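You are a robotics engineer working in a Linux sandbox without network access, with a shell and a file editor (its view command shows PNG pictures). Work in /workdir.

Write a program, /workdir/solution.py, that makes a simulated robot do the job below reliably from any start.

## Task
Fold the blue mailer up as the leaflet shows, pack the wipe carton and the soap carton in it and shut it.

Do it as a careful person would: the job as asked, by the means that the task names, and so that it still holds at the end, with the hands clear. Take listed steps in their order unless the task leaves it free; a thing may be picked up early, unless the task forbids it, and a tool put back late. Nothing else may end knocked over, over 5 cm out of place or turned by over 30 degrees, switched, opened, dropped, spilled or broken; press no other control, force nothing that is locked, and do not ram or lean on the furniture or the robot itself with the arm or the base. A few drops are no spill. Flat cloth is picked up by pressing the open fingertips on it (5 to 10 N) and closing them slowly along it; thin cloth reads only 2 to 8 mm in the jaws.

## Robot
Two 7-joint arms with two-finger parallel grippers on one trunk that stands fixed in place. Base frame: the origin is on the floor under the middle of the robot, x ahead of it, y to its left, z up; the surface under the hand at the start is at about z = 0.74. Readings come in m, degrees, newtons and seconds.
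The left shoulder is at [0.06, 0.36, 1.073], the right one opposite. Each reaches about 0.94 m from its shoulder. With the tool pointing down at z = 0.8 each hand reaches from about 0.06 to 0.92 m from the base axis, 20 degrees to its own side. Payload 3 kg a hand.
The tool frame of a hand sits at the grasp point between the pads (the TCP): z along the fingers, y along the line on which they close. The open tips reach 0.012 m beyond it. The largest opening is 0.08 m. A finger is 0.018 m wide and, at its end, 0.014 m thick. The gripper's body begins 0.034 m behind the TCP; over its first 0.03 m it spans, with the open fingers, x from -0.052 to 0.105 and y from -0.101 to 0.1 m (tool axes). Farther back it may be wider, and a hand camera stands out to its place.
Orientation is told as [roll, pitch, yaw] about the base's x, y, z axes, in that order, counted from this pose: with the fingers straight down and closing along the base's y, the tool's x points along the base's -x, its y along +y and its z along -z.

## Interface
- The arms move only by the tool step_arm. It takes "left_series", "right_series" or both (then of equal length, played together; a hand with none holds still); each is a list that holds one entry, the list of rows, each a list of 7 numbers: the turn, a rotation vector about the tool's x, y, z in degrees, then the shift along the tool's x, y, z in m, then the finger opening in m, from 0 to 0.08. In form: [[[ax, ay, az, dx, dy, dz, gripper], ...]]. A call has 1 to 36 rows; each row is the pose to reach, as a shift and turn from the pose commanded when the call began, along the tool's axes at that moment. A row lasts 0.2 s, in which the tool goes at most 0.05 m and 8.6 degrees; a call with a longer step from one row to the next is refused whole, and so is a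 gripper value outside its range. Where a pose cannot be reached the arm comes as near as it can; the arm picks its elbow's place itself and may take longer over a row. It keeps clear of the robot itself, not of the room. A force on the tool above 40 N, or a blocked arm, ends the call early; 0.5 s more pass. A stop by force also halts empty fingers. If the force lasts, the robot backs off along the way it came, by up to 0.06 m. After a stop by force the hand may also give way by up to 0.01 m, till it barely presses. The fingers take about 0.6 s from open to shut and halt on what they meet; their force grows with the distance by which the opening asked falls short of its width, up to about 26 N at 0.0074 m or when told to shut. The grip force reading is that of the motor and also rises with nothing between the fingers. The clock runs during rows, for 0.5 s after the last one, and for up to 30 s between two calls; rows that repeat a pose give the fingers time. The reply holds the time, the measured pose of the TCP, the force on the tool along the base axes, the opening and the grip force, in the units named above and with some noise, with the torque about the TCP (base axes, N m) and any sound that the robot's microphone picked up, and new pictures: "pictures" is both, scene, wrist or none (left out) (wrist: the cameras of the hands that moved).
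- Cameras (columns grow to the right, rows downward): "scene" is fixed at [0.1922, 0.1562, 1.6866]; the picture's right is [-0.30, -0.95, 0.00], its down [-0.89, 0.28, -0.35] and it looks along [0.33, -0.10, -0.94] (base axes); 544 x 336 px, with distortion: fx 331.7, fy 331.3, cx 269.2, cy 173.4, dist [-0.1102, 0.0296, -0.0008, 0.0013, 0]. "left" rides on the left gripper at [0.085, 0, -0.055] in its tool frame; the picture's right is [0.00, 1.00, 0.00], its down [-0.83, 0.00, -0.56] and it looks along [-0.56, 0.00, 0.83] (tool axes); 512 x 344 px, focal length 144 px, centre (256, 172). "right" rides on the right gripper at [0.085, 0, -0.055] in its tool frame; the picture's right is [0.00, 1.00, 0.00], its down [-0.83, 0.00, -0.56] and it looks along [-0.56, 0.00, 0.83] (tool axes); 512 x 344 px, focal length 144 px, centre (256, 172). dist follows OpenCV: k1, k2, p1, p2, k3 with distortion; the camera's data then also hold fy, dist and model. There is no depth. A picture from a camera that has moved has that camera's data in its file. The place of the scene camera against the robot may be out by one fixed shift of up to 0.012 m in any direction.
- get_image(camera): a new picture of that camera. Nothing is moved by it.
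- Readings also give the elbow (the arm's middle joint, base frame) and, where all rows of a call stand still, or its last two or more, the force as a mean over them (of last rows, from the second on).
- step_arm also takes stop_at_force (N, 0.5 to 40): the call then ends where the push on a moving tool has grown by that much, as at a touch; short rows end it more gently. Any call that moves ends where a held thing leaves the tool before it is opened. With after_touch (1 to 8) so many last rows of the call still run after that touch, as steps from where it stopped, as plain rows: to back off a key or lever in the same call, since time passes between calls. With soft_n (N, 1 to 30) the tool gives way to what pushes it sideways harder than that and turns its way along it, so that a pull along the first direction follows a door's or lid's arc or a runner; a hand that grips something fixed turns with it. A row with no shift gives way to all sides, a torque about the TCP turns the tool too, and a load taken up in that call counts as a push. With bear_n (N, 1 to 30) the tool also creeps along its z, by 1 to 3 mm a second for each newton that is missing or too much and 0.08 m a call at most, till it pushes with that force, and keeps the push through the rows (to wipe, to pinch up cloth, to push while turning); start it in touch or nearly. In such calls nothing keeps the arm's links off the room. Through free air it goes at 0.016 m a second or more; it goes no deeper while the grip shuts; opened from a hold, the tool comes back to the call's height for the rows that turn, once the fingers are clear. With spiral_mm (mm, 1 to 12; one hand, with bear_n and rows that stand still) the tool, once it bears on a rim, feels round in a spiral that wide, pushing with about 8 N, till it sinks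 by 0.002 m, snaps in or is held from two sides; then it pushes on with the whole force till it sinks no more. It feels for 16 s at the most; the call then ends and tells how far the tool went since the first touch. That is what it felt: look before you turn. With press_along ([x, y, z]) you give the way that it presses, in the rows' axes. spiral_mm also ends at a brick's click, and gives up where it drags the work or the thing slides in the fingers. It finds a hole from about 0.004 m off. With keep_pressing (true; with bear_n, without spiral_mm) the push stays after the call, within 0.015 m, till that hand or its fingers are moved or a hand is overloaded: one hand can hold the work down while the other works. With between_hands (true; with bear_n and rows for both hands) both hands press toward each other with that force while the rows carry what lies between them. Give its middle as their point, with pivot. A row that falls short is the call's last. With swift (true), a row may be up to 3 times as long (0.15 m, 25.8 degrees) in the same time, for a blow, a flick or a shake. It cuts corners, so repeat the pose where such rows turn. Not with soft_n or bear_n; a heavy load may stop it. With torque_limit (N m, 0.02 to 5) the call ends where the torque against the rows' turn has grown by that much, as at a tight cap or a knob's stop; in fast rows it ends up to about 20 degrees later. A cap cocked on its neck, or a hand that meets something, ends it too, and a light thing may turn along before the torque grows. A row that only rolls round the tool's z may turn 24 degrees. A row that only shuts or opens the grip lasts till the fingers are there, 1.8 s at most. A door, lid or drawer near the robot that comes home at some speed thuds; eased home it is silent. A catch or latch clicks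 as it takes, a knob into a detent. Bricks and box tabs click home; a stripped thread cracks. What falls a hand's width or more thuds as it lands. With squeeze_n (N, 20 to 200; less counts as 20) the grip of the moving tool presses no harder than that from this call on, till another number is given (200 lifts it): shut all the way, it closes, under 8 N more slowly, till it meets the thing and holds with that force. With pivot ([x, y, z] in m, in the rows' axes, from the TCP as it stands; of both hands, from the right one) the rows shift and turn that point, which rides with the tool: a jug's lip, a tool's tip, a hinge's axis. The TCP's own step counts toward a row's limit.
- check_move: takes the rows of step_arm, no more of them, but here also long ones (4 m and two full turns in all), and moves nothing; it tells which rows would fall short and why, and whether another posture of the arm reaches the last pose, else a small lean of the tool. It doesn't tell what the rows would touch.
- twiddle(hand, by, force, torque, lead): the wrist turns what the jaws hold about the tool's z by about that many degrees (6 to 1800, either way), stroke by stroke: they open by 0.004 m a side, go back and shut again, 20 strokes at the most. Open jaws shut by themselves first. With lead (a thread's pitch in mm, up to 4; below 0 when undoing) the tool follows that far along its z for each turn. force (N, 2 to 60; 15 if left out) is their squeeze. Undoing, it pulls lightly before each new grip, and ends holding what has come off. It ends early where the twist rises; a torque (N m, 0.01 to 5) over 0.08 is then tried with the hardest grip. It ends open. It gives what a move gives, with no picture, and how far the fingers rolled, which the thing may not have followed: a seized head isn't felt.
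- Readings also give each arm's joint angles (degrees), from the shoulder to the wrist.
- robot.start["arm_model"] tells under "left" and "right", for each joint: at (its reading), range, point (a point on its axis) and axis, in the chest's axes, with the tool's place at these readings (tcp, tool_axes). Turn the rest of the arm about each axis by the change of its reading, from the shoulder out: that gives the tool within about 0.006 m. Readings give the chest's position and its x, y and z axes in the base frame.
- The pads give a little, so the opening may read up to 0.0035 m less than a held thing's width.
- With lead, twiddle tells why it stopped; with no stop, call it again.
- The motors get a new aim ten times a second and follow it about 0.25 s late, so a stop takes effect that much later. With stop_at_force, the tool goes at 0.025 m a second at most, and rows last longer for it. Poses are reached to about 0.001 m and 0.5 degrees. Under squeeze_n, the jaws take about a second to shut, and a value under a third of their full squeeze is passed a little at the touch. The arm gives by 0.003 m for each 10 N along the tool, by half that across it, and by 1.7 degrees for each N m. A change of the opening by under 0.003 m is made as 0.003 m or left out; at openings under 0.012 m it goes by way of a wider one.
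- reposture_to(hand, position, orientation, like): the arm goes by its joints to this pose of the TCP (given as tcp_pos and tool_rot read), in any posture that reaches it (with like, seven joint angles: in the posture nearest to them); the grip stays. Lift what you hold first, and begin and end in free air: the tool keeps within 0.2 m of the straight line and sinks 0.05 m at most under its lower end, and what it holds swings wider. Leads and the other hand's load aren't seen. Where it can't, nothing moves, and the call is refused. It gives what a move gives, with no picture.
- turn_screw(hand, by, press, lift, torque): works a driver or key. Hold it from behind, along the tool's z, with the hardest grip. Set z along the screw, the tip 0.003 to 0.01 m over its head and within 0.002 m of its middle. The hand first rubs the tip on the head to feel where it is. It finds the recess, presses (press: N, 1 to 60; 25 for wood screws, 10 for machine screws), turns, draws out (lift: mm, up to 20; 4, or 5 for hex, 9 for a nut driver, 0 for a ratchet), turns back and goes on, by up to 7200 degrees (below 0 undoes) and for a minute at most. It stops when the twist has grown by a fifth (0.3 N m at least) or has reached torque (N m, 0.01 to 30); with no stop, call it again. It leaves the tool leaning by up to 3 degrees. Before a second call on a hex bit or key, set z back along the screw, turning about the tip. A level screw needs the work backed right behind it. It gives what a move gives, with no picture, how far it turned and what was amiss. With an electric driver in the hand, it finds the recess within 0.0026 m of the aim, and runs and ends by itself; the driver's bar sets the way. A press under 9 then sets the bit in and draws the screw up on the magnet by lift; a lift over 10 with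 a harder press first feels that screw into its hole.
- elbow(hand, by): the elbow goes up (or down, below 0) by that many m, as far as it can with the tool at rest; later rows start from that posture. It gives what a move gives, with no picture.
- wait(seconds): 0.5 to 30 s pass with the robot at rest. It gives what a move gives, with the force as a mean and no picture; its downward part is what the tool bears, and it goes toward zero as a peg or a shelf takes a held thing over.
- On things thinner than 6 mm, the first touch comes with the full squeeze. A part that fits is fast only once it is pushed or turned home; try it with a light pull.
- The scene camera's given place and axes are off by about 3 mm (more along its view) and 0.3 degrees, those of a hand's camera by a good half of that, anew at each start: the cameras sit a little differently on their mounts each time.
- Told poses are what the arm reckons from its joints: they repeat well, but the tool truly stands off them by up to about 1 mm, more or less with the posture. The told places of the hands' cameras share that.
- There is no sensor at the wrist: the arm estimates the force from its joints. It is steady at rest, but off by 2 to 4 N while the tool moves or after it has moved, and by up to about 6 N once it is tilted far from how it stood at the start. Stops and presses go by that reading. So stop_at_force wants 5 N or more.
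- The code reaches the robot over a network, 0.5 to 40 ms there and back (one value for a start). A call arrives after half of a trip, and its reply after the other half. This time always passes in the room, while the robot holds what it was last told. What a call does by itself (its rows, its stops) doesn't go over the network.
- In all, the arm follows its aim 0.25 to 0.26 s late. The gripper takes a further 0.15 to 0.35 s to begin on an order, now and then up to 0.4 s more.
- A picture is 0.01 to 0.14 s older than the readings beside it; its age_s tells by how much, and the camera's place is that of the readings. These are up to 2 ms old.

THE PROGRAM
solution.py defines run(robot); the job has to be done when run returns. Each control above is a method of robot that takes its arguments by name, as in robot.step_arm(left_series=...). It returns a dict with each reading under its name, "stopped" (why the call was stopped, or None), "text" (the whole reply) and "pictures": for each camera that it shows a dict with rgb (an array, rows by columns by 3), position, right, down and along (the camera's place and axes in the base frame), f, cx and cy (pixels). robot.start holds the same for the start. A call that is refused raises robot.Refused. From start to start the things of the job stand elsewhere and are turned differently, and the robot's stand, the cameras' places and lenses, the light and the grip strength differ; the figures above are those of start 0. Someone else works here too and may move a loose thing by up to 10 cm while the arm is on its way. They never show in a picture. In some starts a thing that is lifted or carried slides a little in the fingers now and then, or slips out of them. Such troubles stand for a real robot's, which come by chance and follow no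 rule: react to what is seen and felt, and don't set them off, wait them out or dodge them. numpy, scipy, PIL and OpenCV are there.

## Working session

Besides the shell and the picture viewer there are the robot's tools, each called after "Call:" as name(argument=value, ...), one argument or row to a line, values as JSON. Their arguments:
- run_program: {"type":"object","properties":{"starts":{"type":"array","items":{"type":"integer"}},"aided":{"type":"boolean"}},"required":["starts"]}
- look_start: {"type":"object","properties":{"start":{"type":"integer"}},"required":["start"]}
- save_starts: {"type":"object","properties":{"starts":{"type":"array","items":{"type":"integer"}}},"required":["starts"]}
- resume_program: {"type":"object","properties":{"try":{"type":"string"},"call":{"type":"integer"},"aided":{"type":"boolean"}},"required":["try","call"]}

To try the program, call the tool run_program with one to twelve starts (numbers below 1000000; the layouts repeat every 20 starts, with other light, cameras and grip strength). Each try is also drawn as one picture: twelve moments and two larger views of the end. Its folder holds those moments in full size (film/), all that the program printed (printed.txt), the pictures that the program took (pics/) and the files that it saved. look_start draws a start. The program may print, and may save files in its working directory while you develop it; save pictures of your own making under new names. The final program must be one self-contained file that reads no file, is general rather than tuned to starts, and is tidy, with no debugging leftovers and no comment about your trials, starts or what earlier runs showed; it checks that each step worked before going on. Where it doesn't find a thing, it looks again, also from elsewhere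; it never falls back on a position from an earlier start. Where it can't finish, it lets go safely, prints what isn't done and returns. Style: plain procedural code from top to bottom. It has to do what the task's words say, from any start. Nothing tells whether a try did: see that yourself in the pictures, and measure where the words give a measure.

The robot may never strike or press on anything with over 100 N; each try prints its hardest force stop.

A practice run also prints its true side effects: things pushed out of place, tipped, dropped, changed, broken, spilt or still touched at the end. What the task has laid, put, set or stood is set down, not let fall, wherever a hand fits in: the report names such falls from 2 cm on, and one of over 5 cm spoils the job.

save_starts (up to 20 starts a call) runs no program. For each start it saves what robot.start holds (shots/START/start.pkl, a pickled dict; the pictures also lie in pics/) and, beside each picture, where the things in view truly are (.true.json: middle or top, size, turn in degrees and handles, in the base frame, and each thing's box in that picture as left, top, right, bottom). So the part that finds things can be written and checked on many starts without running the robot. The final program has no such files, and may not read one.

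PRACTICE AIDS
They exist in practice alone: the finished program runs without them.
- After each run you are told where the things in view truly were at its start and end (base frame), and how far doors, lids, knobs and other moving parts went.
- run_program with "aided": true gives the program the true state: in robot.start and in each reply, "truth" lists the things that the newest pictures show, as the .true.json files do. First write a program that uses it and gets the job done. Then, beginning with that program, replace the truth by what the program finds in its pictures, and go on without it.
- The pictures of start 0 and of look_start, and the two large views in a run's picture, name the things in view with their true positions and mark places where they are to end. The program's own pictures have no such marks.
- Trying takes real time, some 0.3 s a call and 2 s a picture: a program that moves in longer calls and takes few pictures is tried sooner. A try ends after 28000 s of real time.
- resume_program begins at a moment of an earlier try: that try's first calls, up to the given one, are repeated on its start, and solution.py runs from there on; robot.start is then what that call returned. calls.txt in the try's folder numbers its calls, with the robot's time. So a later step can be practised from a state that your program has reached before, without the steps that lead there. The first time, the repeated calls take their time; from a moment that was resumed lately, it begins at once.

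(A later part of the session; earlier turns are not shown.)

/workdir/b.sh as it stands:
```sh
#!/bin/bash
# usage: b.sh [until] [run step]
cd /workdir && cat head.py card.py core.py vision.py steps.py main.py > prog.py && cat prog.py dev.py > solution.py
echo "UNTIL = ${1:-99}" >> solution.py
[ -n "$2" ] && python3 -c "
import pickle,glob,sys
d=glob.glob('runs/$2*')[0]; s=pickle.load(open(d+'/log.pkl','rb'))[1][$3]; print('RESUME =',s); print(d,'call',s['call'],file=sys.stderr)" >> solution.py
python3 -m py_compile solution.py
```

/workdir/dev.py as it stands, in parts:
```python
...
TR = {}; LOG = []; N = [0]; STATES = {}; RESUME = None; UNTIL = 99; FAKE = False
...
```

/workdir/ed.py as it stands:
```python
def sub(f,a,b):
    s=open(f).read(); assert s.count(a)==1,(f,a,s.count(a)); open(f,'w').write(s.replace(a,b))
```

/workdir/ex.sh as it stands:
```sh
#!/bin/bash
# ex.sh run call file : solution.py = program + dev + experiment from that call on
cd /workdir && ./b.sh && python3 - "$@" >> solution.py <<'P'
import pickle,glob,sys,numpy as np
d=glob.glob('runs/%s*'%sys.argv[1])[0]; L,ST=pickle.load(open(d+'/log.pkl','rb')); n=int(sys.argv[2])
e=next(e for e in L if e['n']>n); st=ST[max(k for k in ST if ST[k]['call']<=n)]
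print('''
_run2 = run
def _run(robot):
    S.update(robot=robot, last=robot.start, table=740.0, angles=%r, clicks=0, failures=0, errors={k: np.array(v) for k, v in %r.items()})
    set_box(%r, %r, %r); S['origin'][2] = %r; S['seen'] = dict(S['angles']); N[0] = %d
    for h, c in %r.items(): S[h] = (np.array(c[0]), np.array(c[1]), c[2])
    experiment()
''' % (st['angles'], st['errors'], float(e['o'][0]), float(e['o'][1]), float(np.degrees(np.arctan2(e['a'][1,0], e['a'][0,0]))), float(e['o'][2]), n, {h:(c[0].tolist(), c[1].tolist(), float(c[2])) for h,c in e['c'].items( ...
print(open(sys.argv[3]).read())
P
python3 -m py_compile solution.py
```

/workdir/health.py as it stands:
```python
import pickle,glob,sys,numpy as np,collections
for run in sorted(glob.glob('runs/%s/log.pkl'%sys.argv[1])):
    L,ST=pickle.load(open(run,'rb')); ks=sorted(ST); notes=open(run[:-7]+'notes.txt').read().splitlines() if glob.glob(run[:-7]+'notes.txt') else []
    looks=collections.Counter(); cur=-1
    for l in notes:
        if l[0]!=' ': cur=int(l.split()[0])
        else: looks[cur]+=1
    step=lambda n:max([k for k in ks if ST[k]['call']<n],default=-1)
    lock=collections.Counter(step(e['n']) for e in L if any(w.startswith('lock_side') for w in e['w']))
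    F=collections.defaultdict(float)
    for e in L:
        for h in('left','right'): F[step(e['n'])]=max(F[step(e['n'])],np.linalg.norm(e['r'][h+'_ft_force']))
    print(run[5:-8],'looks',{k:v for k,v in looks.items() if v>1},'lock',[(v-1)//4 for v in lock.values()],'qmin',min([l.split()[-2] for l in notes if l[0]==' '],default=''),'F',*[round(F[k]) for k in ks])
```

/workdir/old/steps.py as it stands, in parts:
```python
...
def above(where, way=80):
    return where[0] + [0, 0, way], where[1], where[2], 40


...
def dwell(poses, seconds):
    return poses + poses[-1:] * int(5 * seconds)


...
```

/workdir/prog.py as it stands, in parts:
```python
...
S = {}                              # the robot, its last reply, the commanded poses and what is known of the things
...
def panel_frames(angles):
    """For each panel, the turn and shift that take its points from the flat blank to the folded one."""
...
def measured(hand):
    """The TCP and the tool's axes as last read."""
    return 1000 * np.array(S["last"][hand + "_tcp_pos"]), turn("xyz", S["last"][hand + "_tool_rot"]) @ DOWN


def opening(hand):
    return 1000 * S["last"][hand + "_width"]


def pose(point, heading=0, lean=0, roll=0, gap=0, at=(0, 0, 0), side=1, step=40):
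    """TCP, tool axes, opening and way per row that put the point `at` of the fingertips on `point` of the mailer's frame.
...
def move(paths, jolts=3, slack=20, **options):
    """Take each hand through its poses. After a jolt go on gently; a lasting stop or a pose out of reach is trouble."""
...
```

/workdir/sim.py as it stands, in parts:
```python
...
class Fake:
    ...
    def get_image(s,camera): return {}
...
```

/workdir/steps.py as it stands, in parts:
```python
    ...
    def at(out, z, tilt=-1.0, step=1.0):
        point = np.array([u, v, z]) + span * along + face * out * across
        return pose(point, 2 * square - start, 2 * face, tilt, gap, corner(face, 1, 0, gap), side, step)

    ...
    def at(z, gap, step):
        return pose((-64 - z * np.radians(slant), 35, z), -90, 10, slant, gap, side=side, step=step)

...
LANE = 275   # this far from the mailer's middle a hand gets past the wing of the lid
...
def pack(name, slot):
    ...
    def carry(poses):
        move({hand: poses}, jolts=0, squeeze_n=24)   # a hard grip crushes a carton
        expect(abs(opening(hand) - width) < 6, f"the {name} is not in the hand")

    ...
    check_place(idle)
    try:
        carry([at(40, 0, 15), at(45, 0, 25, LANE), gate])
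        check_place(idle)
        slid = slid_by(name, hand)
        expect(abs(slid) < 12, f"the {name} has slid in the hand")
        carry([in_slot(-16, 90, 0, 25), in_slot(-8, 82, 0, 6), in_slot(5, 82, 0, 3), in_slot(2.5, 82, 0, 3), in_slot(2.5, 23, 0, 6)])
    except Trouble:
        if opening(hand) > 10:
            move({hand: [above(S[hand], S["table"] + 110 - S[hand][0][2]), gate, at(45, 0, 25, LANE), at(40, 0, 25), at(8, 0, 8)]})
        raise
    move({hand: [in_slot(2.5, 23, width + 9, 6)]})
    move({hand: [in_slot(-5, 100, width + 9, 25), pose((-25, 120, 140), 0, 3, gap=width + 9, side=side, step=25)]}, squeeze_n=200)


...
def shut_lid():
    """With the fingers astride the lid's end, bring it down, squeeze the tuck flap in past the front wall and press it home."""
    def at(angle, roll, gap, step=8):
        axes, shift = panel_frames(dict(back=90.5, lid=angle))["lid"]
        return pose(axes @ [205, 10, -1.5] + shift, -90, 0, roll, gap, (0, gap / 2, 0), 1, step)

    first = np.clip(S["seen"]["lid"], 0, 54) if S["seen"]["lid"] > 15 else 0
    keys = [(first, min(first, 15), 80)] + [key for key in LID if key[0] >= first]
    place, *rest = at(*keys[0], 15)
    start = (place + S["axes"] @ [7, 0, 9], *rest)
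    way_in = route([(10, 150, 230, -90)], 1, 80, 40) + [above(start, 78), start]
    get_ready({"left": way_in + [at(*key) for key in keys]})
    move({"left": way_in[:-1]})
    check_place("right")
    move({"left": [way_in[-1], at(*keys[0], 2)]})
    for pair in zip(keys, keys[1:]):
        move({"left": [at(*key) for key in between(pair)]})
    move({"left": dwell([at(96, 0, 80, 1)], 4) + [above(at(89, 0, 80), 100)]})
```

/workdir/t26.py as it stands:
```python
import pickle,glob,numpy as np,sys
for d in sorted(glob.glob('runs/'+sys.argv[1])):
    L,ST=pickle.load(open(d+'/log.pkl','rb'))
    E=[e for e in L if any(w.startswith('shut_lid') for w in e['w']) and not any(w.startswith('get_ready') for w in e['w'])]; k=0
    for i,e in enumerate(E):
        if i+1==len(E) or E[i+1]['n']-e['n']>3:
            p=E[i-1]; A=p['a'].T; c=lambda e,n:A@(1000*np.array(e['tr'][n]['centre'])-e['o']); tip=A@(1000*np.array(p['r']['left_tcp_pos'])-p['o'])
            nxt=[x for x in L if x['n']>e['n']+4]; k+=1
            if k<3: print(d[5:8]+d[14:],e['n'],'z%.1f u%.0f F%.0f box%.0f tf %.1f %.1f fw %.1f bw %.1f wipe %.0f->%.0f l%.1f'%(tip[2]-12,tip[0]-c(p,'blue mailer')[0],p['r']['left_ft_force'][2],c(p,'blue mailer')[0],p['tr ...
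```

```bash
cd /workdir && python3 - <<'E'
from ed import sub
sub('steps.py','''    move({"left": dwell([at(96, 0, 80, 1)], 4) + [above(at(89, 0, 80), 100)]})''','''    move({"left": dwell([at(94, 0, 80, 1)], 3)})
    move({"left": [at(87, 0, 80, 0.4), above(at(87, 0, 80), 100)]})   # let go gently, or the lid springs up again''')
E
./b.sh; python3 lg.py 070_start285 195 200 box fw; python3 lg.py 070_start285 233 252 box wipe l llw; echo; python3 lg.py 070_start262 195 202 box fw bw row riw
```

```text
195 side_wall:843 L-5,126,72 e-0.2,-0.8,0.2 F1,2,4 w79.8 R-64,-58,40 e-0.0,0.1,0.1 F1,-1,0 w2.8 box -1,3,2 0 t0 fw=89.9 
196 side_wall:843 L-5,98,67 e0.3,-0.8,0.9 F-1,3,3 w65.8 R-64,-58,40 e0.1,-0.3,0.0 F1,-1,0 w2.8 box -1,2,2 0 t0 fw=89.9 
197 side_wall:850 L-6,92,23 e0.2,0.7,0.9 F2,4,4 w29.2 box -1,2,2 -1 t0 fw=90.1 
198 side_wall:851 R-64,-58,40 e-0.5,0.3,0.2 F1,-1,0 w7.6 box -1,-0,1 -1 t0 fw=90.1 
199 side_wall:851 L-6,91,23 e-0.4,-0.4,0.4 F2,-0,1 w29.0 R-65,-58,40 e-0.5,0.1,0.1 F1,-1,0 w7.6 box -1,-0,1 -1 t0 fw=90.1 
200 side_wall:867 L-7,99,26 e-0.6,0.1,-0.4 F-0,0,-1 w9.2 box -1,-2,2 0 t0 fw=90.1 
233 pack:945 L185,285,6 e-0.0,-0.0,-0.4 F-1,2,1 w79.6 box 0,1,1 -1 t0 wipe 193,282,9 -10 t0 l=0.5 llw=1.1 
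234 carry:933 L185,285,6 e0.1,0.1,-0.3 F-1,-1,-0 w52.7 box 0,1,1 -1 t0 wipe 193,282,9 -10 t0 l=0.5 llw=1.1 
237 carry:933 L183,284,46 e211.3,9.5,-43.7 F1,1,0 w41.4 box 0,1,1 -1 t0 wipe 193,282,9 -10 t0 l=0.5 llw=1.1 
238 pack:956 L186,285,18 e1.1,0.3,10.2 F-7,3,23 w0.0 box 0,1,1 -1 t0 wipe 193,282,9 -10 t0 l=0.5 llw=1.1 
239 get_clear:210 L188,284,19 e1.8,-0.7,0.3 F2,-0,2 w14.3 R-25,-251,160 e0.5,-0.0,-0.3 F0,-0,1 w79.8 box 0,1,1 -1 t0 wipe 196,282,9 -10 t0 l=0.5 llw=1.1 
240 get_clear:210 L188,285,19 e1.1,-0.3,0.3 F-0,0,1 w20.0 R-25,-251,160 e0.7,0.1,-0.2 F-0,-0,1 w79.8 box 0,1,1 -1 t0 wipe 196,282,9 -10 t0 l=0.5 llw=1.1 
241 get_clear:210 L187,285,19 e0.7,-0.2,0.3 F1,1,3 w20.0 R-26,-252,160 e-0.2,-0.2,-0.1 F0,-0,1 w79.8 box 0,1,1 -1 t0 wipe 195,282,9 -10 t0 l=0.5 llw=1.1 
242 get_clear:213 L-21,250,279 e-1.0,-0.1,-1.1 F1,-1,0 w79.6 box 0,1,1 -1 t0 wipe 195,282,9 -10 t0 l=0.5 llw=1.1 
243 get_clear:213 R-21,-250,280 e-0.9,-0.4,0.2 F0,0,1 w79.8 box 0,1,1 -1 t0 wipe 195,282,9 -10 t0 l=0.5 llw=1.1 
244 park:205 L-20,250,159 e0.0,-0.3,-1.3 F-1,2,0 w79.6 R-20,-250,160 e-0.1,-0.1,0.1 F1,-0,2 w79.8 box 0,1,1 -1 t0 wipe 195,282,9 -10 t0 l=0.5 llw=1.1 
248 pack:938 L182,285,130 e-0.8,0.1,-0.4 F-0,-1,1 w79.6 box -1,1,1 -0 t0 wipe 191,284,9 -9 t0 l=0.5 llw=1.1 
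249 pack:940 L183,285,110 e0.0,-0.2,0.1 F-2,0,1 w79.6 box -1,1,1 -0 t0 wipe 191,284,9 -9 t0 l=0.5 llw=1.1 
251 pack:940 L183,285,61 e0.1,-0.6,0.6 F-0,-2,-0 w79.6 box -1,1,1 -0 t0 wipe 191,284,9 -9 t0 l=0.5 llw=1.1 

195 side_wall:849 L54,60,217 e-0.3,-0.0,-0.1 F1,-2,-1 w2.5 box 2,3,2 -0 t0 fw=84.2 bw=90.0 row=84.7 riw=13.8 
196 side_wall:850 R-6,-96,23 e-0.2,0.3,0.9 F-0,0,0 w29.6 box 2,-1,3 1 t1 fw=85.1 bw=90.5 row=89.0 riw=67.1 
197 side_wall:851 L63,59,218 e-0.7,-1.0,0.2 F-1,-5,1 w2.5 box 2,-0,3 1 t1 fw=85.1 bw=90.2 row=89.1 riw=67.9 
198 side_wall:867 R-6,-95,22 e-0.4,3.9,-3.9 F-1,-1,-0 w9.0 box 3,5,2 -0 t0 fw=84.9 bw=88.0 row=90.0 riw=107.9 
199 side_wall:867 L64,60,218 e-0.2,0.1,0.8 F-0,-3,2 w2.5 R-6,-99,25 e-0.1,-0.2,-0.9 F-2,-0,-3 w9.0 box 3,1,4 -0 t1 fw=84.9 bw=88.3 row=89.9 riw=108.5 
200 side_wall:868 R-6,-100,25 e0.2,-0.1,-0.4 F-2,-0,-2 w9.2 box 4,1,3 -0 t1 fw=84.9 bw=88.3 row=89.9 riw=108.5 
201 side_wall:869 R-6,-98,21 e0.1,1.4,7.8 F-3,-4,18 w9.5 box 3,2,1 1 t0 fw=87.6 bw=88.5 row=89.8 riw=99.7 click, click
202 side_wall:870 R-6,-93,22 e0.4,-0.5,0.2 F-1,-2,-2 w27.3 box 5,3,2 -0 t0 fw=87.9 bw=89.0 row=89.5 riw=91.1 
```

```bash
cd /workdir && python3 - <<'E'
from ed import sub
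sub('steps.py','''        if opening(hand) > 10:
            move({hand: [above(S[hand], S["table"] + 110 - S[hand][0][2]), gate, at(45, 0, 25, LANE), at(40, 0, 25), at(8, 0, 8)]})
''','''        move({hand: dwell([above(S[hand], S["table"] + 110 - S[hand][0][2])], 1)})
        if opening(hand) > width - 6:   # still in the hand: put it back
            carry([gate, at(45, 0, 25, LANE), at(40, 0, 25), at(8, 0, 8)])
''')
E
./b.sh
```

```text
(no output)
```

Call:
run_program(
  starts=[285,289,283,286,290,299],
  aided=true,
)

```text
start 285: the program ran to its end; ended at 804 s after 394 calls; force stops 0; side effects: none; picture: runs/071_start285/film.png
truly, at the start (base frame, m): blue mailer middle [0.448, 0.064, 0.741], turned -94.0 degrees; wipe carton middle [0.628, 0.271, 0.749], turned -6.0 degrees; blue mailer inside top [0.452, 0.063, 0.743], turned -94.0 degrees; soap carton middle [0.682, -0.211, 0.749], turned -59.0 degrees; blue mailer left back ear middle [0.55, 0.186, 0.741], turned to 0.0 degrees (shut 90.0, open 0.0); blue mailer left wall top middle [0.459, 0.233, 0.741], turned to 0.0 degrees (shut 90.0, open 0.0); blue mailer left outer wall middle [0.457, 0.198, 0.741], turned to 0.0 degrees (shut 90.0, open 0.0); blue mailer left inner wall middle [0.461, 0.267, 0.741], turned to 0.0 degrees (shut 90.0, open 0.0); blue mailer left lid wing middle [0.646, 0.166, 0.741], turned to 0.0 degrees (shut 90.0, open 0.0); blue mailer back wall middle [0.543, 0.057, 0.741], turned to -0.0 degrees (shut 90.0, open 0.0); blue mailer left front ear middle [0.362, 0.198, 0.741], turned to -0.0 degrees (shut 90.0, open 0.0); yellow t-shirt middle [0.571, 0.45, 0.772], its own corners (two of the hem, then the upper outer ends) [[0.492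, 0.445, 0.741], [0.564, 0.454, 0.741], [0.62, 0.351, 0.741], [0.516, 0.526, 0.741]], the middle of its top edge [0.655, 0.427, 0.745], 20% lying open; blue mailer lid middle [0.637, 0.051, 0.741], turned to 0.0 degrees (shut 90.0, open 0.0); blue mailer front wall middle [0.353, 0.07, 0.741], turned to 0.0 degrees (shut 90.0, open 0.0); blue mailer right lid wing middle [0.63, -0.064, 0.741], turned to 0.0 degrees (shut 90.0, open 0.0); blue mailer right back ear middle [0.533, -0.071, 0.741], turned to 0.0 degrees (shut 90.0, open 0.0)
truly, at the end (base frame, m): blue mailer left wall top middle [0.428, 0.1, 0.805], turned to 89.5 degrees (shut 90.0, open 0.0); blue mailer right wall top middle [0.428, -0.1, 0.805], turned to 88.3 degrees (shut 90.0, open 0.0); blue mailer left outer wall middle [0.428, 0.103, 0.773], turned to 89.6 degrees (shut 90.0, open 0.0); blue mailer right outer wall middle [0.428, -0.104, 0.773], turned to 89.6 degrees (shut 90.0, open 0.0); blue mailer left inner wall middle [0.428, 0.096, 0.774], turned to 89.8 degrees (shut 90.0, open 0.0); blue mailer right inner wall middle [0.428, -0.097, 0.774], turned to 91.0 degrees (shut 90.0, open 0.0); blue mailer lid middle [0.428, 0.0, 0.802], turned to 90.9 degrees (shut 90.0, open 0.0); yellow t-shirt middle [0.571, 0.45, 0.772], its own corners (two of the hem, then the upper outer ends) [[0.492, 0.445, 0.741], [0.564, 0.454, 0.741], [0.62, 0.351, 0.741], [0.516, 0.526, 0.741]], the middle of its top edge [0.655, 0.427, 0.745], 20% lying open; blue mailer front wall middle [0.363, 0.0, 0.773], turned to 89.3 degrees (shut 90.0, open 0.0)
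truly, parts that move: blue mailer left back ear turns from 90 (shut) to 0 (open) degrees: 0 at the start, -3.3 to 144.2 on the way, 89.6 at the end; blue mailer left wall top turns from 90 (shut) to 0 (open) degrees: 0 at the start, -0.3 to 99.1 on the way, 89.5 at the end; blue mailer left outer wall turns from 90 (shut) to 0 (open) degrees: 0 at the start, 0 to 90.4 on the way, 89.6 at the end; blue mailer left inner wall turns from 90 (shut) to 0 (open) degrees: 0 at the start, 0 to 104.2 on the way, 89.8 at the end; blue mailer left lid wing turns from 90 (shut) to 0 (open) degrees: 0 at the start, 0 to 155.8 on the way, 90.5 at the end; blue mailer back wall turns from 90 (shut) to 0 (open) degrees: -0 at the start, -0 to 136.8 on the way, 91.2 at the end; blue mailer left front ear turns from 90 (shut) to 0 (open) degrees: -0 at the start, -15.6 to 144 on the way, 89.6 at the end; blue mailer lid turns from 90 (shut) to 0 (open) degrees: 0 at the start, -3.4 to 90.9 on the way, 90.9 at the end
slid 0.5 slid 3.5 The mailer is folded, packed and shut.
lid 90.9 90.9

start 289: the program ran to its end; ended at 833 s after 388 calls; force stops 0; side effects: none; picture: runs/071_start289/film.png
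truly, at the start (base frame, m): blue mailer middle [0.39, 0.02, 0.741], turned -96.0 degrees; wipe carton middle [0.553, 0.263, 0.749], turned 18.0 degrees; blue mailer inside top [0.394, 0.019, 0.743], turned -96.0 degrees; soap carton middle [0.586, -0.223, 0.749], turned 156.0 degrees; blue mailer right lid wing middle [0.566, -0.117, 0.741], turned to 0.0 degrees (shut 90.0, open 0.0); blue mailer left inner wall middle [0.413, 0.222, 0.741], turned to 0.0 degrees (shut 90.0, open 0.0); blue mailer left back ear middle [0.498, 0.137, 0.741], turned to 0.0 degrees (shut 90.0, open 0.0); blue mailer left wall top middle [0.409, 0.188, 0.741], turned to 0.0 degrees (shut 90.0, open 0.0); blue mailer right back ear middle [0.469, -0.119, 0.741], turned to 0.0 degrees (shut 90.0, open 0.0); blue mailer left outer wall middle [0.405, 0.154, 0.741], turned to 0.0 degrees (shut 90.0, open 0.0); yellow t-shirt middle [0.521, 0.45, 0.772], its own corners (two of the hem, then the upper outer ends) [[0.442, 0.445, 0.741], [0.514, 0.454, 0.741], [0.57, 0.351, 0.741], [0.466, 0.526, 0.741]], the middle of its top edge [0.605, 0.427, 0.745], 20% lying open; blue mailer left lid wing middle [0.592, 0.113, 0.741], turned to 0.0 degrees (shut 90.0, open 0.0); blue mailer lid middle [0.578, -0.002, 0.741], turned to -0.0 degrees (shut 90.0, open 0.0); blue mailer tuck flap middle [0.668, -0.012, 0.741], turned to -0.0 degrees (shut 90.0, open 0.0); blue mailer back wall middle [0.485, 0.009, 0.741], turned to -0.0 degrees (shut 90.0, open 0.0); blue mailer right wall top middle [0.371, -0.149, 0.741], turned to 0.0 degrees (shut 90.0, open 0.0)
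truly, at the end (base frame, m): blue mailer right wall top middle [0.43, -0.1, 0.805], turned to 87.5 degrees (shut 90.0, open 0.0); blue mailer left wall top middle [0.428, 0.101, 0.805], turned to 88.8 degrees (shut 90.0, open 0.0); blue mailer right outer wall middle [0.43, -0.103, 0.773], turned to 89.6 degrees (shut 90.0, open 0.0); blue mailer left outer wall middle [0.428, 0.104, 0.773], turned to 89.6 degrees (shut 90.0, open 0.0); blue mailer right inner wall middle [0.43, -0.096, 0.774], turned to 91.8 degrees (shut 90.0, open 0.0); blue mailer left inner wall middle [0.428, 0.097, 0.774], turned to 90.5 degrees (shut 90.0, open 0.0); yellow t-shirt middle [0.521, 0.45, 0.772], its own corners (two of the hem, then the upper outer ends) [[0.442, 0.445, 0.741], [0.514, 0.454, 0.741], [0.57, 0.351, 0.741], [0.466, 0.526, 0.741]], the middle of its top edge [0.605, 0.427, 0.745], 20% lying open; blue mailer lid middle [0.429, 0.0, 0.802], turned to 90.9 degrees (shut 90.0, open 0.0); blue mailer front wall middle [0.364, 0.0, 0.773], turned to 89.3 degrees (shut 90.0, open 0.0)
truly, parts that move: blue mailer right lid wing turns from 90 (shut) to 0 (open) degrees: 0 at the start, 0 to 154.8 on the way, 89.9 at the end; blue mailer left inner wall turns from 90 (shut) to 0 (open) degrees: 0 at the start, 0 to 107.9 on the way, 90.5 at the end; blue mailer left back ear turns from 90 (shut) to 0 (open) degrees: 0 at the start, -2.9 to 143.2 on the way, 89.6 at the end; blue mailer left wall top turns from 90 (shut) to 0 (open) degrees: 0 at the start, -0.4 to 98.3 on the way, 88.8 at the end; blue mailer right back ear turns from 90 (shut) to 0 (open) degrees: 0 at the start, -1.2 to 143 on the way, 89.6 at the end; blue mailer left outer wall turns from 90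 (shut) to 0 (open) degrees: 0 at the start, 0 to 89.9 on the way, 89.6 at the end; blue mailer left lid wing turns from 90 (shut) to 0 (open) degrees: 0 at the start, 0 to 155 on the way, 90.2 at the end; blue mailer lid turns from 90 (shut) to 0 (open) degrees: -0 at the start, -3.4 to 90.9 on the way, 90.9 at the end
slid -1.5 slid 2.5 The mailer is folded, packed and shut.
lid 90.9 90.9

start 283: the program ran to its end; ended at 865 s after 411 calls; force stops 0; side effects: none; picture: runs/071_start283/film.png
truly, at the start (base frame, m): blue mailer middle [0.379, -0.013, 0.741], turned -94.0 degrees; wipe carton middle [0.594, 0.215, 0.749], turned -157.0 degrees; blue mailer inside top [0.383, -0.013, 0.743], turned -94.0 degrees; soap carton middle [0.636, -0.253, 0.749], turned 11.0 degrees; blue mailer right lid wing middle [0.562, -0.14, 0.741], turned to 0.0 degrees (shut 90.0, open 0.0); blue mailer right back ear middle [0.465, -0.147, 0.741], turned to 0.0 degrees (shut 90.0, open 0.0); yellow t-shirt middle [0.521, 0.399, 0.772], its own corners (two of the hem, then the upper outer ends) [[0.442, 0.395, 0.741], [0.514, 0.403, 0.741], [0.57, 0.301, 0.741], [0.466, 0.476, 0.741]], the middle of its top edge [0.605, 0.377, 0.745], 20% lying open; blue mailer left lid wing middle [0.577, 0.09, 0.741], turned to 0.0 degrees (shut 90.0, open 0.0); blue mailer left back ear middle [0.481, 0.109, 0.741], turned to 0.0 degrees (shut 90.0, open 0.0); blue mailer lid middle [0.568, -0.025, 0.741], turned to -0.0 degrees (shut 90.0, open 0.0); blue mailer tuck flap middle [0.658, -0.031, 0.741], turned to -0.0 degrees (shut 90.0, open 0.0); blue mailer left inner wall middle [0.392, 0.191, 0.741], turned to 0.0 degrees (shut 90.0, open 0.0);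 blue mailer right wall top middle [0.369, -0.183, 0.741], turned to 0.0 degrees (shut 90.0, open 0.0); blue mailer right inner wall middle [0.366, -0.217, 0.741], turned to 0.0 degrees (shut 90.0, open 0.0); blue mailer right outer wall middle [0.371, -0.148, 0.741], turned to 0.0 degrees (shut 90.0, open 0.0); blue mailer back wall middle [0.475, -0.019, 0.741], turned to -0.0 degrees (shut 90.0, open 0.0)
truly, at the end (base frame, m): blue mailer left wall top middle [0.429, 0.101, 0.805], turned to 89.6 degrees (shut 90.0, open 0.0); blue mailer right wall top middle [0.429, -0.1, 0.805], turned to 88.4 degrees (shut 90.0, open 0.0); blue mailer right outer wall middle [0.429, -0.103, 0.773], turned to 89.6 degrees (shut 90.0, open 0.0); blue mailer left outer wall middle [0.429, 0.104, 0.773], turned to 89.6 degrees (shut 90.0, open 0.0); blue mailer right inner wall middle [0.429, -0.096, 0.774], turned to 90.9 degrees (shut 90.0, open 0.0); blue mailer left inner wall middle [0.429, 0.097, 0.774], turned to 89.8 degrees (shut 90.0, open 0.0); yellow t-shirt middle [0.521, 0.399, 0.772], its own corners (two of the hem, then the upper outer ends) [[0.442, 0.395, 0.741], [0.514, 0.403, 0.741], [0.57, 0.301, 0.741], [0.466, 0.476, 0.741]], the middle of its top edge [0.605, 0.377, 0.745], 20% lying open; blue mailer lid middle [0.429, 0.001, 0.803], turned to 90.5 degrees (shut 90.0, open 0.0); blue mailer front wall middle [0.365, 0.001, 0.773], turned to 89.3 degrees (shut 90.0, open 0.0); folded yellow t-shirt middle [0.548, 0.66, 0.771], turned -89.0 degrees
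truly, parts that move: blue mailer right lid wing turns from 90 (shut) to 0 (open) degrees: 0 at the start, 0 to 155.2 on the way, 90.1 at the end; blue mailer right back ear turns from 90 (shut) to 0 (open) degrees: 0 at the start, -1.2 to 144.3 on the way, 89.6 at the end; blue mailer left lid wing turns from 90 (shut) to 0 (open) degrees: 0 at the start, 0 to 154.7 on the way, 89.8 at the end; blue mailer left back ear turns from 90 (shut) to 0 (open) degrees: 0 at the start, -2.7 to 143.6 on the way, 89.6 at the end; blue mailer lid turns from 90 (shut) to 0 (open) degrees: -0 at the start, -3.5 to 90.5 on the way, 90.5 at the end; blue mailer tuck flap turns from 90 (shut) to 0 (open) degrees: -0 at the start, -0.2 to 155.6 on the way, 90.6 at the end; blue mailer left inner wall turns from 90 (shut) to 0 (open) degrees: 0 at the start, 0 to 108 on the way, 89.8 at the end; blue mailer right wall top turns from 90 (shut) to 0 (open) degrees: 0 at the start, -0.3 to 97.7 on the way, 88.4 at the end
slid 1.5 slid 1.0 The mailer is folded, packed and shut.
lid 90.5 90.5

start 286: the program ran to its end; ended at 836 s after 384 calls; force stops 0; side effects: none; picture: runs/071_start286/film.png
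truly, at the start (base frame, m): blue mailer middle [0.433, 0.148, 0.741], turned -119.0 degrees; wipe carton middle [0.678, 0.304, 0.749], turned -16.0 degrees; blue mailer inside top [0.436, 0.146, 0.743], turned -119.0 degrees; soap carton middle [0.684, -0.187, 0.749], turned 9.0 degrees; blue mailer left inner wall middle [0.533, 0.326, 0.741], turned to 0.0 degrees (shut 90.0, open 0.0); blue mailer left wall top middle [0.516, 0.296, 0.741], turned to 0.0 degrees (shut 90.0, open 0.0); yellow t-shirt middle [0.571, 0.5, 0.772], its own corners (two of the hem, then the upper outer ends) [[0.492, 0.495, 0.741], [0.564, 0.504, 0.741], [0.62, 0.401, 0.741], [0.516, 0.576, 0.741]], the middle of its top edge [0.655, 0.477, 0.745], 20% lying open; blue mailer left outer wall middle [0.499, 0.266, 0.741], turned to 0.0 degrees (shut 90.0, open 0.0); blue mailer left front ear middle [0.414, 0.307, 0.741], turned to -0.0 degrees (shut 90.0, open 0.0); blue mailer left back ear middle [0.578, 0.214, 0.741], turned to 0.0 degrees (shut 90.0, open 0.0); blue mailer right lid wing middle [0.543, -0.046, 0.741], turned to 0.0 degrees (shut 90.0, open 0.0); blue mailer right back ear middle [0.452, -0.01, 0.741], turned to 0.0 degrees (shut 90.0, open 0.0); blue mailer right wall top middle [0.35, 0.0, 0.741], turned to 0.0 degrees (shut 90.0, open 0.0); blue mailer front wall middle [0.35, 0.195, 0.741], turned to 0.0 degrees (shut 90.0, open 0.0); blue mailer right inner wall middle [0.333, -0.03, 0.741], turned to 0.0 degrees (shut 90.0, open 0.0); blue mailer right outer wall middle [0.367, 0.031, 0.741], turned to 0.0 degrees (shut 90.0, open 0.0)
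truly, at the end (base frame, m): blue mailer right wall top middle [0.427, -0.1, 0.805], turned to 89.4 degrees (shut 90.0, open 0.0); blue mailer left wall top middle [0.425, 0.101, 0.805], turned to 89.3 degrees (shut 90.0, open 0.0); blue mailer right outer wall middle [0.427, -0.103, 0.773], turned to 89.6 degrees (shut 90.0, open 0.0); blue mailer left outer wall middle [0.425, 0.104, 0.773], turned to 89.6 degrees (shut 90.0, open 0.0); blue mailer right inner wall middle [0.427, -0.096, 0.774], turned to 89.9 degrees (shut 90.0, open 0.0); blue mailer left inner wall middle [0.425, 0.097, 0.774], turned to 90.0 degrees (shut 90.0, open 0.0); blue mailer lid middle [0.426, 0.0, 0.802], turned to 90.9 degrees (shut 90.0, open 0.0); blue mailer front wall middle [0.362, -0.001, 0.773], turned to 89.3 degrees (shut 90.0, open 0.0); yellow t-shirt middle [0.571, 0.5, 0.772], its own corners (two of the hem, then the upper outer ends) [[0.492, 0.495, 0.741], [0.564, 0.504, 0.741], [0.62, 0.401, 0.741], [0.516, 0.576, 0.741]], the middle of its top edge [0.655, 0.477, 0.745], 20% lying open
truly, parts that move: blue mailer left inner wall turns from 90 (shut) to 0 (open) degrees: 0 at the start, 0 to 107.3 on the way, 90 at the end; blue mailer left wall top turns from 90 (shut) to 0 (open) degrees: 0 at the start, -0.4 to 98.5 on the way, 89.3 at the end; blue mailer left outer wall turns from 90 (shut) to 0 (open) degrees: 0 at the start, -0.5 to 89.9 on the way, 89.6 at the end; blue mailer left front ear turns from 90 (shut) to 0 (open) degrees: -0 at the start, -12.6 to 144 on the way, 89.6 at the end; blue mailer left back ear turns from 90 (shut) to 0 (open) degrees: 0 at the start, -1.2 to 144 on the way, 89.6 at the end; blue mailer right lid wing turns from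 90 (shut) to 0 (open) degrees: 0 at the start, 0 to 154.8 on the way, 89.9 at the end; blue mailer right back ear turns from 90 (shut) to 0 (open) degrees: 0 at the start, -3.2 to 144.3 on the way, 89.6 at the end; blue mailer right wall top turns from 90 (shut) to 0 (open) degrees: 0 at the start, -0.3 to 97.7 on the way, 89.4 at the end
slid 0.0 slid 0.5 The mailer is folded, packed and shut.
lid 90.9 90.9

start 290: the program ran to its end; ended at 865 s after 415 calls; force stops 0; side effects: none; picture: runs/071_start290/film.png
truly, at the start (base frame, m): blue mailer middle [0.424, -0.037, 0.741], turned -87.0 degrees; wipe carton middle [0.615, 0.174, 0.749], turned -20.0 degrees; blue mailer inside top [0.428, -0.036, 0.743], turned -87.0 degrees; soap carton middle [0.552, -0.275, 0.749], turned 7.0 degrees; blue mailer right inner wall middle [0.435, -0.241, 0.741], turned to 0.0 degrees (shut 90.0, open 0.0); blue mailer right back ear middle [0.525, -0.16, 0.741], turned to 0.0 degrees (shut 90.0, open 0.0); blue mailer right lid wing middle [0.621, -0.142, 0.741], turned to 0.0 degrees (shut 90.0, open 0.0); blue mailer right wall top middle [0.433, -0.206, 0.741], turned to 0.0 degrees (shut 90.0, open 0.0); blue mailer left inner wall middle [0.414, 0.167, 0.741], turned to 0.0 degrees (shut 90.0, open 0.0); blue mailer left back ear middle [0.512, 0.097, 0.741], turned to 0.0 degrees (shut 90.0, open 0.0); blue mailer left wall top middle [0.416, 0.133, 0.741], turned to 0.0 degrees (shut 90.0, open 0.0); blue mailer left outer wall middle [0.417, 0.098, 0.741], turned to 0.0 degrees (shut 90.0, open 0.0); blue mailer right outer wall middle [0.431, -0.171, 0.741], turned to 0.0 degrees (shut 90.0, open 0.0); blue mailer left lid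 wing middle [0.609, 0.088, 0.741], turned to 0.0 degrees (shut 90.0, open 0.0); yellow t-shirt middle [0.521, 0.4, 0.772], its own corners (two of the hem, then the upper outer ends) [[0.442, 0.395, 0.741], [0.514, 0.404, 0.741], [0.57, 0.301, 0.741], [0.466, 0.476, 0.741]], the middle of its top edge [0.605, 0.377, 0.745], 20% lying open; blue mailer left front ear middle [0.324, 0.087, 0.741], turned to -0.0 degrees (shut 90.0, open 0.0)
truly, at the end (base frame, m): blue mailer right wall top middle [0.43, -0.1, 0.805], turned to 87.6 degrees (shut 90.0, open 0.0); blue mailer left wall top middle [0.427, 0.1, 0.805], turned to 90.3 degrees (shut 90.0, open 0.0); blue mailer right outer wall middle [0.43, -0.104, 0.773], turned to 89.6 degrees (shut 90.0, open 0.0); blue mailer left outer wall middle [0.427, 0.103, 0.773], turned to 89.6 degrees (shut 90.0, open 0.0); blue mailer right lid wing middle [0.429, -0.092, 0.78], turned to 89.9 degrees (shut 90.0, open 0.0); blue mailer right inner wall middle [0.43, -0.097, 0.774], turned to 91.8 degrees (shut 90.0, open 0.0); blue mailer left lid wing middle [0.426, 0.092, 0.78], turned to 90.3 degrees (shut 90.0, open 0.0); blue mailer left inner wall middle [0.427, 0.096, 0.773], turned to 89.1 degrees (shut 90.0, open 0.0); yellow t-shirt middle [0.521, 0.4, 0.772], its own corners (two of the hem, then the upper outer ends) [[0.442, 0.395, 0.741], [0.514, 0.404, 0.741], [0.57, 0.301, 0.741], [0.466, 0.476, 0.741]], the middle of its top edge [0.605, 0.377, 0.745], 20% lying open; blue mailer lid middle [0.428, 0.0, 0.804], turned to 89.7 degrees (shut 90.0, open 0.0); blue mailer front wall middle [0.364, -0.001, 0.773], turned to 89.3 degrees (shut 90.0, open 0.0); blue mailer back wall middle [0.492, 0.001, 0.773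], turned to 91.1 degrees (shut 90.0, open 0.0); folded yellow t-shirt middle [0.548, 0.661, 0.771], turned -89.0 degrees
truly, parts that move: blue mailer right inner wall turns from 90 (shut) to 0 (open) degrees: 0 at the start, 0 to 110.8 on the way, 91.8 at the end; blue mailer right back ear turns from 90 (shut) to 0 (open) degrees: 0 at the start, -1.2 to 143.2 on the way, 89.6 at the end; blue mailer right lid wing turns from 90 (shut) to 0 (open) degrees: 0 at the start, 0 to 154.6 on the way, 89.9 at the end; blue mailer right wall top turns from 90 (shut) to 0 (open) degrees: 0 at the start, -0.4 to 93.7 on the way, 87.6 at the end; blue mailer left inner wall turns from 90 (shut) to 0 (open) degrees: 0 at the start, 0 to 102.3 on the way, 89.1 at the end; blue mailer left back ear turns from 90 (shut) to 0 (open) degrees: 0 at the start, -3.1 to 143.3 on the way, 89.6 at the end; blue mailer left wall top turns from 90 (shut) to 0 (open) degrees: 0 at the start, -0.3 to 98.3 on the way, 90.3 at the end; blue mailer left outer wall turns from 90 (shut) to 0 (open) degrees: 0 at the start, 0 to 89.7 on the way, 89.6 at the end
slid 1.0 slid 1.5 The mailer is folded, packed and shut.
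lid 89.7 89.7

start 299: the program ran to its end; ended at 772 s after 353 calls; force stops 0; side effects: none; picture: runs/071_start299/film.png
truly, at the start (base frame, m): blue mailer middle [0.449, 0.003, 0.741], turned -109.0 degrees; wipe carton middle [0.65, 0.205, 0.749], turned 92.0 degrees; blue mailer inside top [0.453, 0.001, 0.743], turned -109.0 degrees; soap carton middle [0.677, -0.283, 0.749], turned -10.0 degrees; blue mailer left wall top middle [0.505, 0.163, 0.741], turned to 0.0 degrees (shut 90.0, open 0.0); blue mailer left inner wall middle [0.517, 0.195, 0.741], turned to 0.0 degrees (shut 90.0, open 0.0); blue mailer left outer wall middle [0.494, 0.13, 0.741], turned to 0.0 degrees (shut 90.0, open 0.0); blue mailer left back ear middle [0.58, 0.093, 0.741], turned to 0.0 degrees (shut 90.0, open 0.0); blue mailer right back ear middle [0.495, -0.15, 0.741], turned to 0.0 degrees (shut 90.0, open 0.0); blue mailer left front ear middle [0.403, 0.155, 0.741], turned to -0.0 degrees (shut 90.0, open 0.0); blue mailer right lid wing middle [0.59, -0.17, 0.741], turned to 0.0 degrees (shut 90.0, open 0.0); blue mailer right inner wall middle [0.381, -0.19, 0.741], turned to 0.0 degrees (shut 90.0, open 0.0); blue mailer right wall top middle [0.392, -0.158, 0.741], turned to 0.0 degrees (shut 90.0, open 0.0); blue mailer left lid wing middle [0.667, 0.048, 0.741], turned to 0.0 degrees (shut 90.0, open 0.0); blue mailer right outer wall middle [0.404, -0.125, 0.741], turned to 0.0 degrees (shut 90.0, open 0.0); blue mailer back wall middle [0.539, -0.029, 0.741], turned to -0.0 degrees (shut 90.0, open 0.0)
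truly, at the end (base frame, m): blue mailer left wall top middle [0.44, 0.103, 0.805], turned to 89.0 degrees (shut 90.0, open 0.0); blue mailer right wall top middle [0.44, -0.098, 0.805], turned to 88.6 degrees (shut 90.0, open 0.0); blue mailer left outer wall middle [0.44, 0.106, 0.773], turned to 89.6 degrees (shut 90.0, open 0.0); blue mailer right outer wall middle [0.44, -0.101, 0.773], turned to 89.6 degrees (shut 90.0, open 0.0); blue mailer left inner wall middle [0.44, 0.099, 0.774], turned to 90.4 degrees (shut 90.0, open 0.0); blue mailer right inner wall middle [0.44, -0.094, 0.774], turned to 90.8 degrees (shut 90.0, open 0.0); blue mailer right lid wing middle [0.439, -0.089, 0.779], turned to 90.4 degrees (shut 90.0, open 0.0); yellow t-shirt middle [0.571, 0.4, 0.772], its own corners (two of the hem, then the upper outer ends) [[0.492, 0.395, 0.741], [0.564, 0.404, 0.741], [0.62, 0.301, 0.741], [0.516, 0.476, 0.741]], the middle of its top edge [0.655, 0.377, 0.745], 20% lying open; blue mailer lid middle [0.44, 0.002, 0.802], turned to 90.9 degrees (shut 90.0, open 0.0); blue mailer front wall middle [0.375, 0.003, 0.773], turned to 89.2 degrees (shut 90.0, open 0.0)
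truly, parts that move: blue mailer left wall top turns from 90 (shut) to 0 (open) degrees: 0 at the start, -0.3 to 98.3 on the way, 89 at the end; blue mailer left inner wall turns from 90 (shut) to 0 (open) degrees: 0 at the start, 0 to 108.2 on the way, 90.4 at the end; blue mailer left outer wall turns from 90 (shut) to 0 (open) degrees: 0 at the start, 0 to 89.9 on the way, 89.6 at the end; blue mailer left back ear turns from 90 (shut) to 0 (open) degrees: 0 at the start, -3 to 143.6 on the way, 89.6 at the end; blue mailer right back ear turns from 90 (shut) to 0 (open) degrees: 0 at the start, -1.2 to 143.6 on the way, 89.6 at the end; blue mailer left front ear turns from 90 (shut) to 0 (open) degrees: -0 at the start, -15.8 to 143.4 on the way, 89.6 at the end; blue mailer right lid wing turns from 90 (shut) to 0 (open) degrees: 0 at the start, 0 to 155.5 on the way, 90.4 at the end; blue mailer right inner wall turns from 90 (shut) to 0 (open) degrees: 0 at the start, 0 to 100 on the way, 90.8 at the end
slid -1.5 slid 1.0 The mailer is folded, packed and shut.
lid 90.9 90.9
```

```bash
cd /workdir && python3 t26.py '071*'; python3 health.py '071*'; grep -h -A2 'bend tuck' runs/07[01]*/notes.txt | grep tf | cut -c1-70; cat > x1.py <<'E'
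def experiment():
    def at(angle, roll, gap, step=8):
        axes, shift = panel_frames(dict(back=90.5, lid=angle))["lid"]
        return pose(axes @ [205, 10, -1.5] + shift, -90, 0, roll, gap, (0, gap / 2, 0), 1, step)
    def show(t):
        for c in ('left', 'right'): S['robot'].get_image(camera=c)
        print(t, 'z%.1f' % (measured('left')[0][2]-752), S['last']['left_ft_force'][2], *['%s=%s' % (k, TR.get(k)) for k in ('l','tf','bw','fw')])
    show('start')
    for a in (90, 91, 92, 93, 94, 95, 96, 97):
        move({'left': [at(a, 0, 80, 1)]}); show(a)
    move({'left': dwell([at(97, 0, 80, 1)], 3)}); show('dwelt')
    for a in (95, 93, 91, 89, 80):
        move({'left': [at(a, 0, 80, 1)]}); show(a)
    move({'left': [above(at(89, 0, 80), 100)]}); show('up')
E
./ex.sh 071_start299 346 x1.py
```

```text
071283 405 z63.5 u-37 F10 box-18 tf 90.6 90.6 fw 89.3 bw 91.2 wipe 3->3 l90.5
071285 388 z63.3 u-35 F10 box-19 tf 90.1 90.1 fw 89.3 bw 91.2 wipe 4->4 l90.9
071286 378 z63.6 u-33 F12 box-21 tf 90.0 90.0 fw 89.2 bw 91.2 wipe 3->4 l90.9
071289 382 z63.7 u-38 F10 box-17 tf 90.2 90.2 fw 89.3 bw 91.2 wipe 3->3 l90.9
071290 409 z63.3 u-37 F12 box-18 tf 90.4 90.2 fw 89.3 bw 91.1 wipe 4->4 l89.7
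071299 347 z63.4 u-35 F10 box-19 tf 90.5 90.5 fw 89.2 bw 91.2 wipe 3->4 l90.9
071_start283 looks {0: 2, 3: 2, 7: 2, 8: 2, 10: 2} lock [1, 1] qmin q0.90 F 22 24 21 23 17 16 20 21 3 2 22 26 23 10
071_start285 looks {3: 2, 4: 2, 6: 2, 8: 2, 9: 2, 10: 2} lock [1, 1] qmin q0.87 F 20 25 20 22 19 16 21 21 3 4 21 22 23 11
071_start286 looks {3: 2, 9: 2, 10: 2} lock [1, 1] qmin q0.87 F 21 22 27 23 17 20 25 21 5 3 24 24 21 12
071_start289 looks {3: 2, 9: 2, 10: 2} lock [1, 1] qmin q0.86 F 22 25 26 27 17 17 20 18 4 4 22 23 23 11
071_start290 looks {2: 2, 3: 2, 4: 2, 7: 2, 10: 2} lock [1, 1] qmin q0.86 F 23 26 22 28 19 19 21 23 6 4 22 20 22 14
071_start299 looks {3: 2} lock [1, 1] qmin q0.88 F 19 18 20 23 18 17 18 23 3 2 24 24 27 10
   335 [445  11   0] e [ 0.9 -1.3  0.4] tf 89/91 q0.93 c2
   321 [445   1   0] e [-0.  -0.4  0.1] tf 90/91 q0.94 c2
   331 [445  -1   0] e [-0.1 -1.  -0.5] tf 91/91 q0.94 c2
   292 [458   4   0] e [ 0.1 -0.6 -0.2] tf 91/91 q0.93 c2
   354 [445   0   0] e [0.1 0.3 0.1] tf 80/81 q0.91 c2
   341 [446   0   0] e [ 0.7 -0.9  0.2] tf 91/91 q0.93 c2
   307 [445   0   0] e [-0.7 -0.3 -0.1] tf 83/85 q0.93 c2
   333 [446   0   0] e [ 0.4 -0.2  0.3] tf 89/88 q0.93 c2
   362 [445   0   0] e [-0.4  0.  -0.1] tf 91/91 q0.95 c2
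   311 [452  31  -1] e [0.1 0.7 0.2] tf 91/91 q0.96 c2
   305 [457  -4   0] e [ 1.6  0.7 -0. ] tf 89/91 q0.92 c2
   324 [445   0   0] e [ 0.4  1.1 -0.3] tf 91/91 q0.90 c2
   362 [446   0   0] e [ 0.3  0.1 -0.2] tf 90/92 q0.95 c2
   345 [447  -1   0] e [ 0.8 -1.8  0.1] tf 92/91 q0.94 c2
   329 [447   1   0] e [ 0.8 -0.1  0.2] tf 89/90 q0.94 c2
   333 [446   0   0] e [-0.2 -0.5  0.1] tf 93/91 q0.92 c2
   357 [445   0   0] e [-0.1 -0.  -0.1] tf 92/91 q0.91 c2
   301 [459   2  -1] e [0.4 0.7 0.4] tf 87/91 q0.94 c2
```

Call:
resume_program(
  try="071_start299",
  call=345,
  aided=true,
)

```text
start 299: the program ran to its end; ended at 775 s after 49 calls; force stops 0; side effects: none; picture: runs/072_start299/film.png
truly, at the start (base frame, m): blue mailer middle [0.449, 0.003, 0.741], turned -109.0 degrees; wipe carton middle [0.65, 0.205, 0.749], turned 92.0 degrees; blue mailer inside top [0.453, 0.001, 0.743], turned -109.0 degrees; soap carton middle [0.677, -0.283, 0.749], turned -10.0 degrees; blue mailer left wall top middle [0.505, 0.163, 0.741], turned to 0.0 degrees (shut 90.0, open 0.0); blue mailer left inner wall middle [0.517, 0.195, 0.741], turned to 0.0 degrees (shut 90.0, open 0.0); blue mailer left outer wall middle [0.494, 0.13, 0.741], turned to 0.0 degrees (shut 90.0, open 0.0); blue mailer left back ear middle [0.58, 0.093, 0.741], turned to 0.0 degrees (shut 90.0, open 0.0); blue mailer right back ear middle [0.495, -0.15, 0.741], turned to 0.0 degrees (shut 90.0, open 0.0); blue mailer left front ear middle [0.403, 0.155, 0.741], turned to -0.0 degrees (shut 90.0, open 0.0); blue mailer right lid wing middle [0.59, -0.17, 0.741], turned to 0.0 degrees (shut 90.0, open 0.0); blue mailer right inner wall middle [0.381, -0.19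, 0.741], turned to 0.0 degrees (shut 90.0, open 0.0); blue mailer right wall top middle [0.392, -0.158, 0.741], turned to 0.0 degrees (shut 90.0, open 0.0); blue mailer left lid wing middle [0.667, 0.048, 0.741], turned to 0.0 degrees (shut 90.0, open 0.0); blue mailer right outer wall middle [0.404, -0.125, 0.741], turned to 0.0 degrees (shut 90.0, open 0.0); blue mailer back wall middle [0.539, -0.029, 0.741], turned to -0.0 degrees (shut 90.0, open 0.0)
truly, at the end (base frame, m): blue mailer middle [0.441, 0.003, 0.741], turned -90.0 degrees; blue mailer lid middle [0.441, 0.003, 0.802], turned to 90.8 degrees (shut 90.0, open 0.0); blue mailer left wall top middle [0.441, 0.103, 0.805], turned to 89.4 degrees (shut 90.0, open 0.0); blue mailer front wall middle [0.376, 0.003, 0.773], turned to 89.3 degrees (shut 90.0, open 0.0); blue mailer tuck flap middle [0.38, 0.003, 0.772], turned to 90.1 degrees (shut 90.0, open 0.0); blue mailer right wall top middle [0.44, -0.097, 0.805], turned to 88.0 degrees (shut 90.0, open 0.0); blue mailer left lid wing middle [0.441, 0.094, 0.779], turned to 91.1 degrees (shut 90.0, open 0.0); blue mailer left inner wall middle [0.441, 0.099, 0.774], turned to 90.0 degrees (shut 90.0, open 0.0); blue mailer back wall middle [0.504, 0.003, 0.773], turned to 91.1 degrees (shut 90.0, open 0.0); blue mailer left outer wall middle [0.441, 0.106, 0.773], turned to 89.6 degrees (shut 90.0, open 0.0); blue mailer right inner wall middle [0.44, -0.093, 0.774], turned to 91.3 degrees (shut 90.0, open 0.0); blue mailer right outer wall middle [0.44, -0.101, 0.773], turned to 89.6 degrees (shut 90.0, open 0.0); yellow t-shirt middle [0.571, 0.4, 0.772], its own corners (two of the hem, then the upper outer ends) [[0.492, 0.395, 0.741], [0.564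, 0.404, 0.741], [0.62, 0.301, 0.741], [0.516, 0.476, 0.741]], the middle of its top edge [0.655, 0.377, 0.745], 20% lying open
truly, parts that move: blue mailer left wall top turns from 90 (shut) to 0 (open) degrees: 0 at the start, -0.3 to 98.1 on the way, 89.4 at the end; blue mailer left inner wall turns from 90 (shut) to 0 (open) degrees: 0 at the start, 0 to 109.9 on the way, 90 at the end; blue mailer left outer wall turns from 90 (shut) to 0 (open) degrees: 0 at the start, -0.6 to 90 on the way, 89.6 at the end; blue mailer left back ear turns from 90 (shut) to 0 (open) degrees: 0 at the start, -3 to 143.7 on the way, 89.6 at the end; blue mailer right back ear turns from 90 (shut) to 0 (open) degrees: 0 at the start, -1.2 to 144 on the way, 89.6 at the end; blue mailer left front ear turns from 90 (shut) to 0 (open) degrees: -0 at the start, -15.8 to 142.8 on the way, 89.6 at the end; blue mailer right lid wing turns from 90 (shut) to 0 (open) degrees: 0 at the start, 0 to 155.4 on the way, 90.4 at the end; blue mailer right inner wall turns from 90 (shut) to 0 (open) degrees: 0 at the start, 0 to 110.5 on the way, 91.3 at the end
start z68.2 5.7 l=86.2 tf=95.4 bw=91.2 fw=89.6
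90 z72.2 2.4 l=82.4 tf=96.3 bw=91.2 fw=89.5
91 z71.1 2.3 l=83.6 tf=95.4 bw=91.2 fw=89.5
92 z69.9 4.1 l=84.8 tf=94.5 bw=91.2 fw=89.5
93 z68.8 3.9 l=85.8 tf=93.9 bw=91.2 fw=89.4
94 z67.8 4.1 l=86.8 tf=92.7 bw=91.1 fw=89.4
95 z66.0 5.6 l=88.6 tf=91.1 bw=91.1 fw=89.3
96 z64.8 4.3 l=90.0 tf=90.2 bw=91.1 fw=89.3
97 z63.9 4.7 l=91.0 tf=90.1 bw=91.1 fw=89.3
dwelt z63.9 4.8 l=91.0 tf=90.1 bw=91.1 fw=89.3
95 z64.9 1.4 l=90.8 tf=90.1 bw=91.1 fw=89.3
93 z67.2 -0.2 l=90.8 tf=90.1 bw=91.1 fw=89.3
91 z70.3 0.3 l=90.8 tf=90.1 bw=91.1 fw=89.3
89 z73.3 0.4 l=90.8 tf=90.1 bw=91.1 fw=89.3
80 z85.0 0.3 l=90.8 tf=90.1 bw=91.1 fw=89.3
up z173.2 -0.4 l=90.8 tf=90.1 bw=91.1 fw=89.3
lid 90.8 90.8
```

```bash
cd /workdir && ./ex.sh 071_start299 345 x1.py
```

```text
(no output)
```

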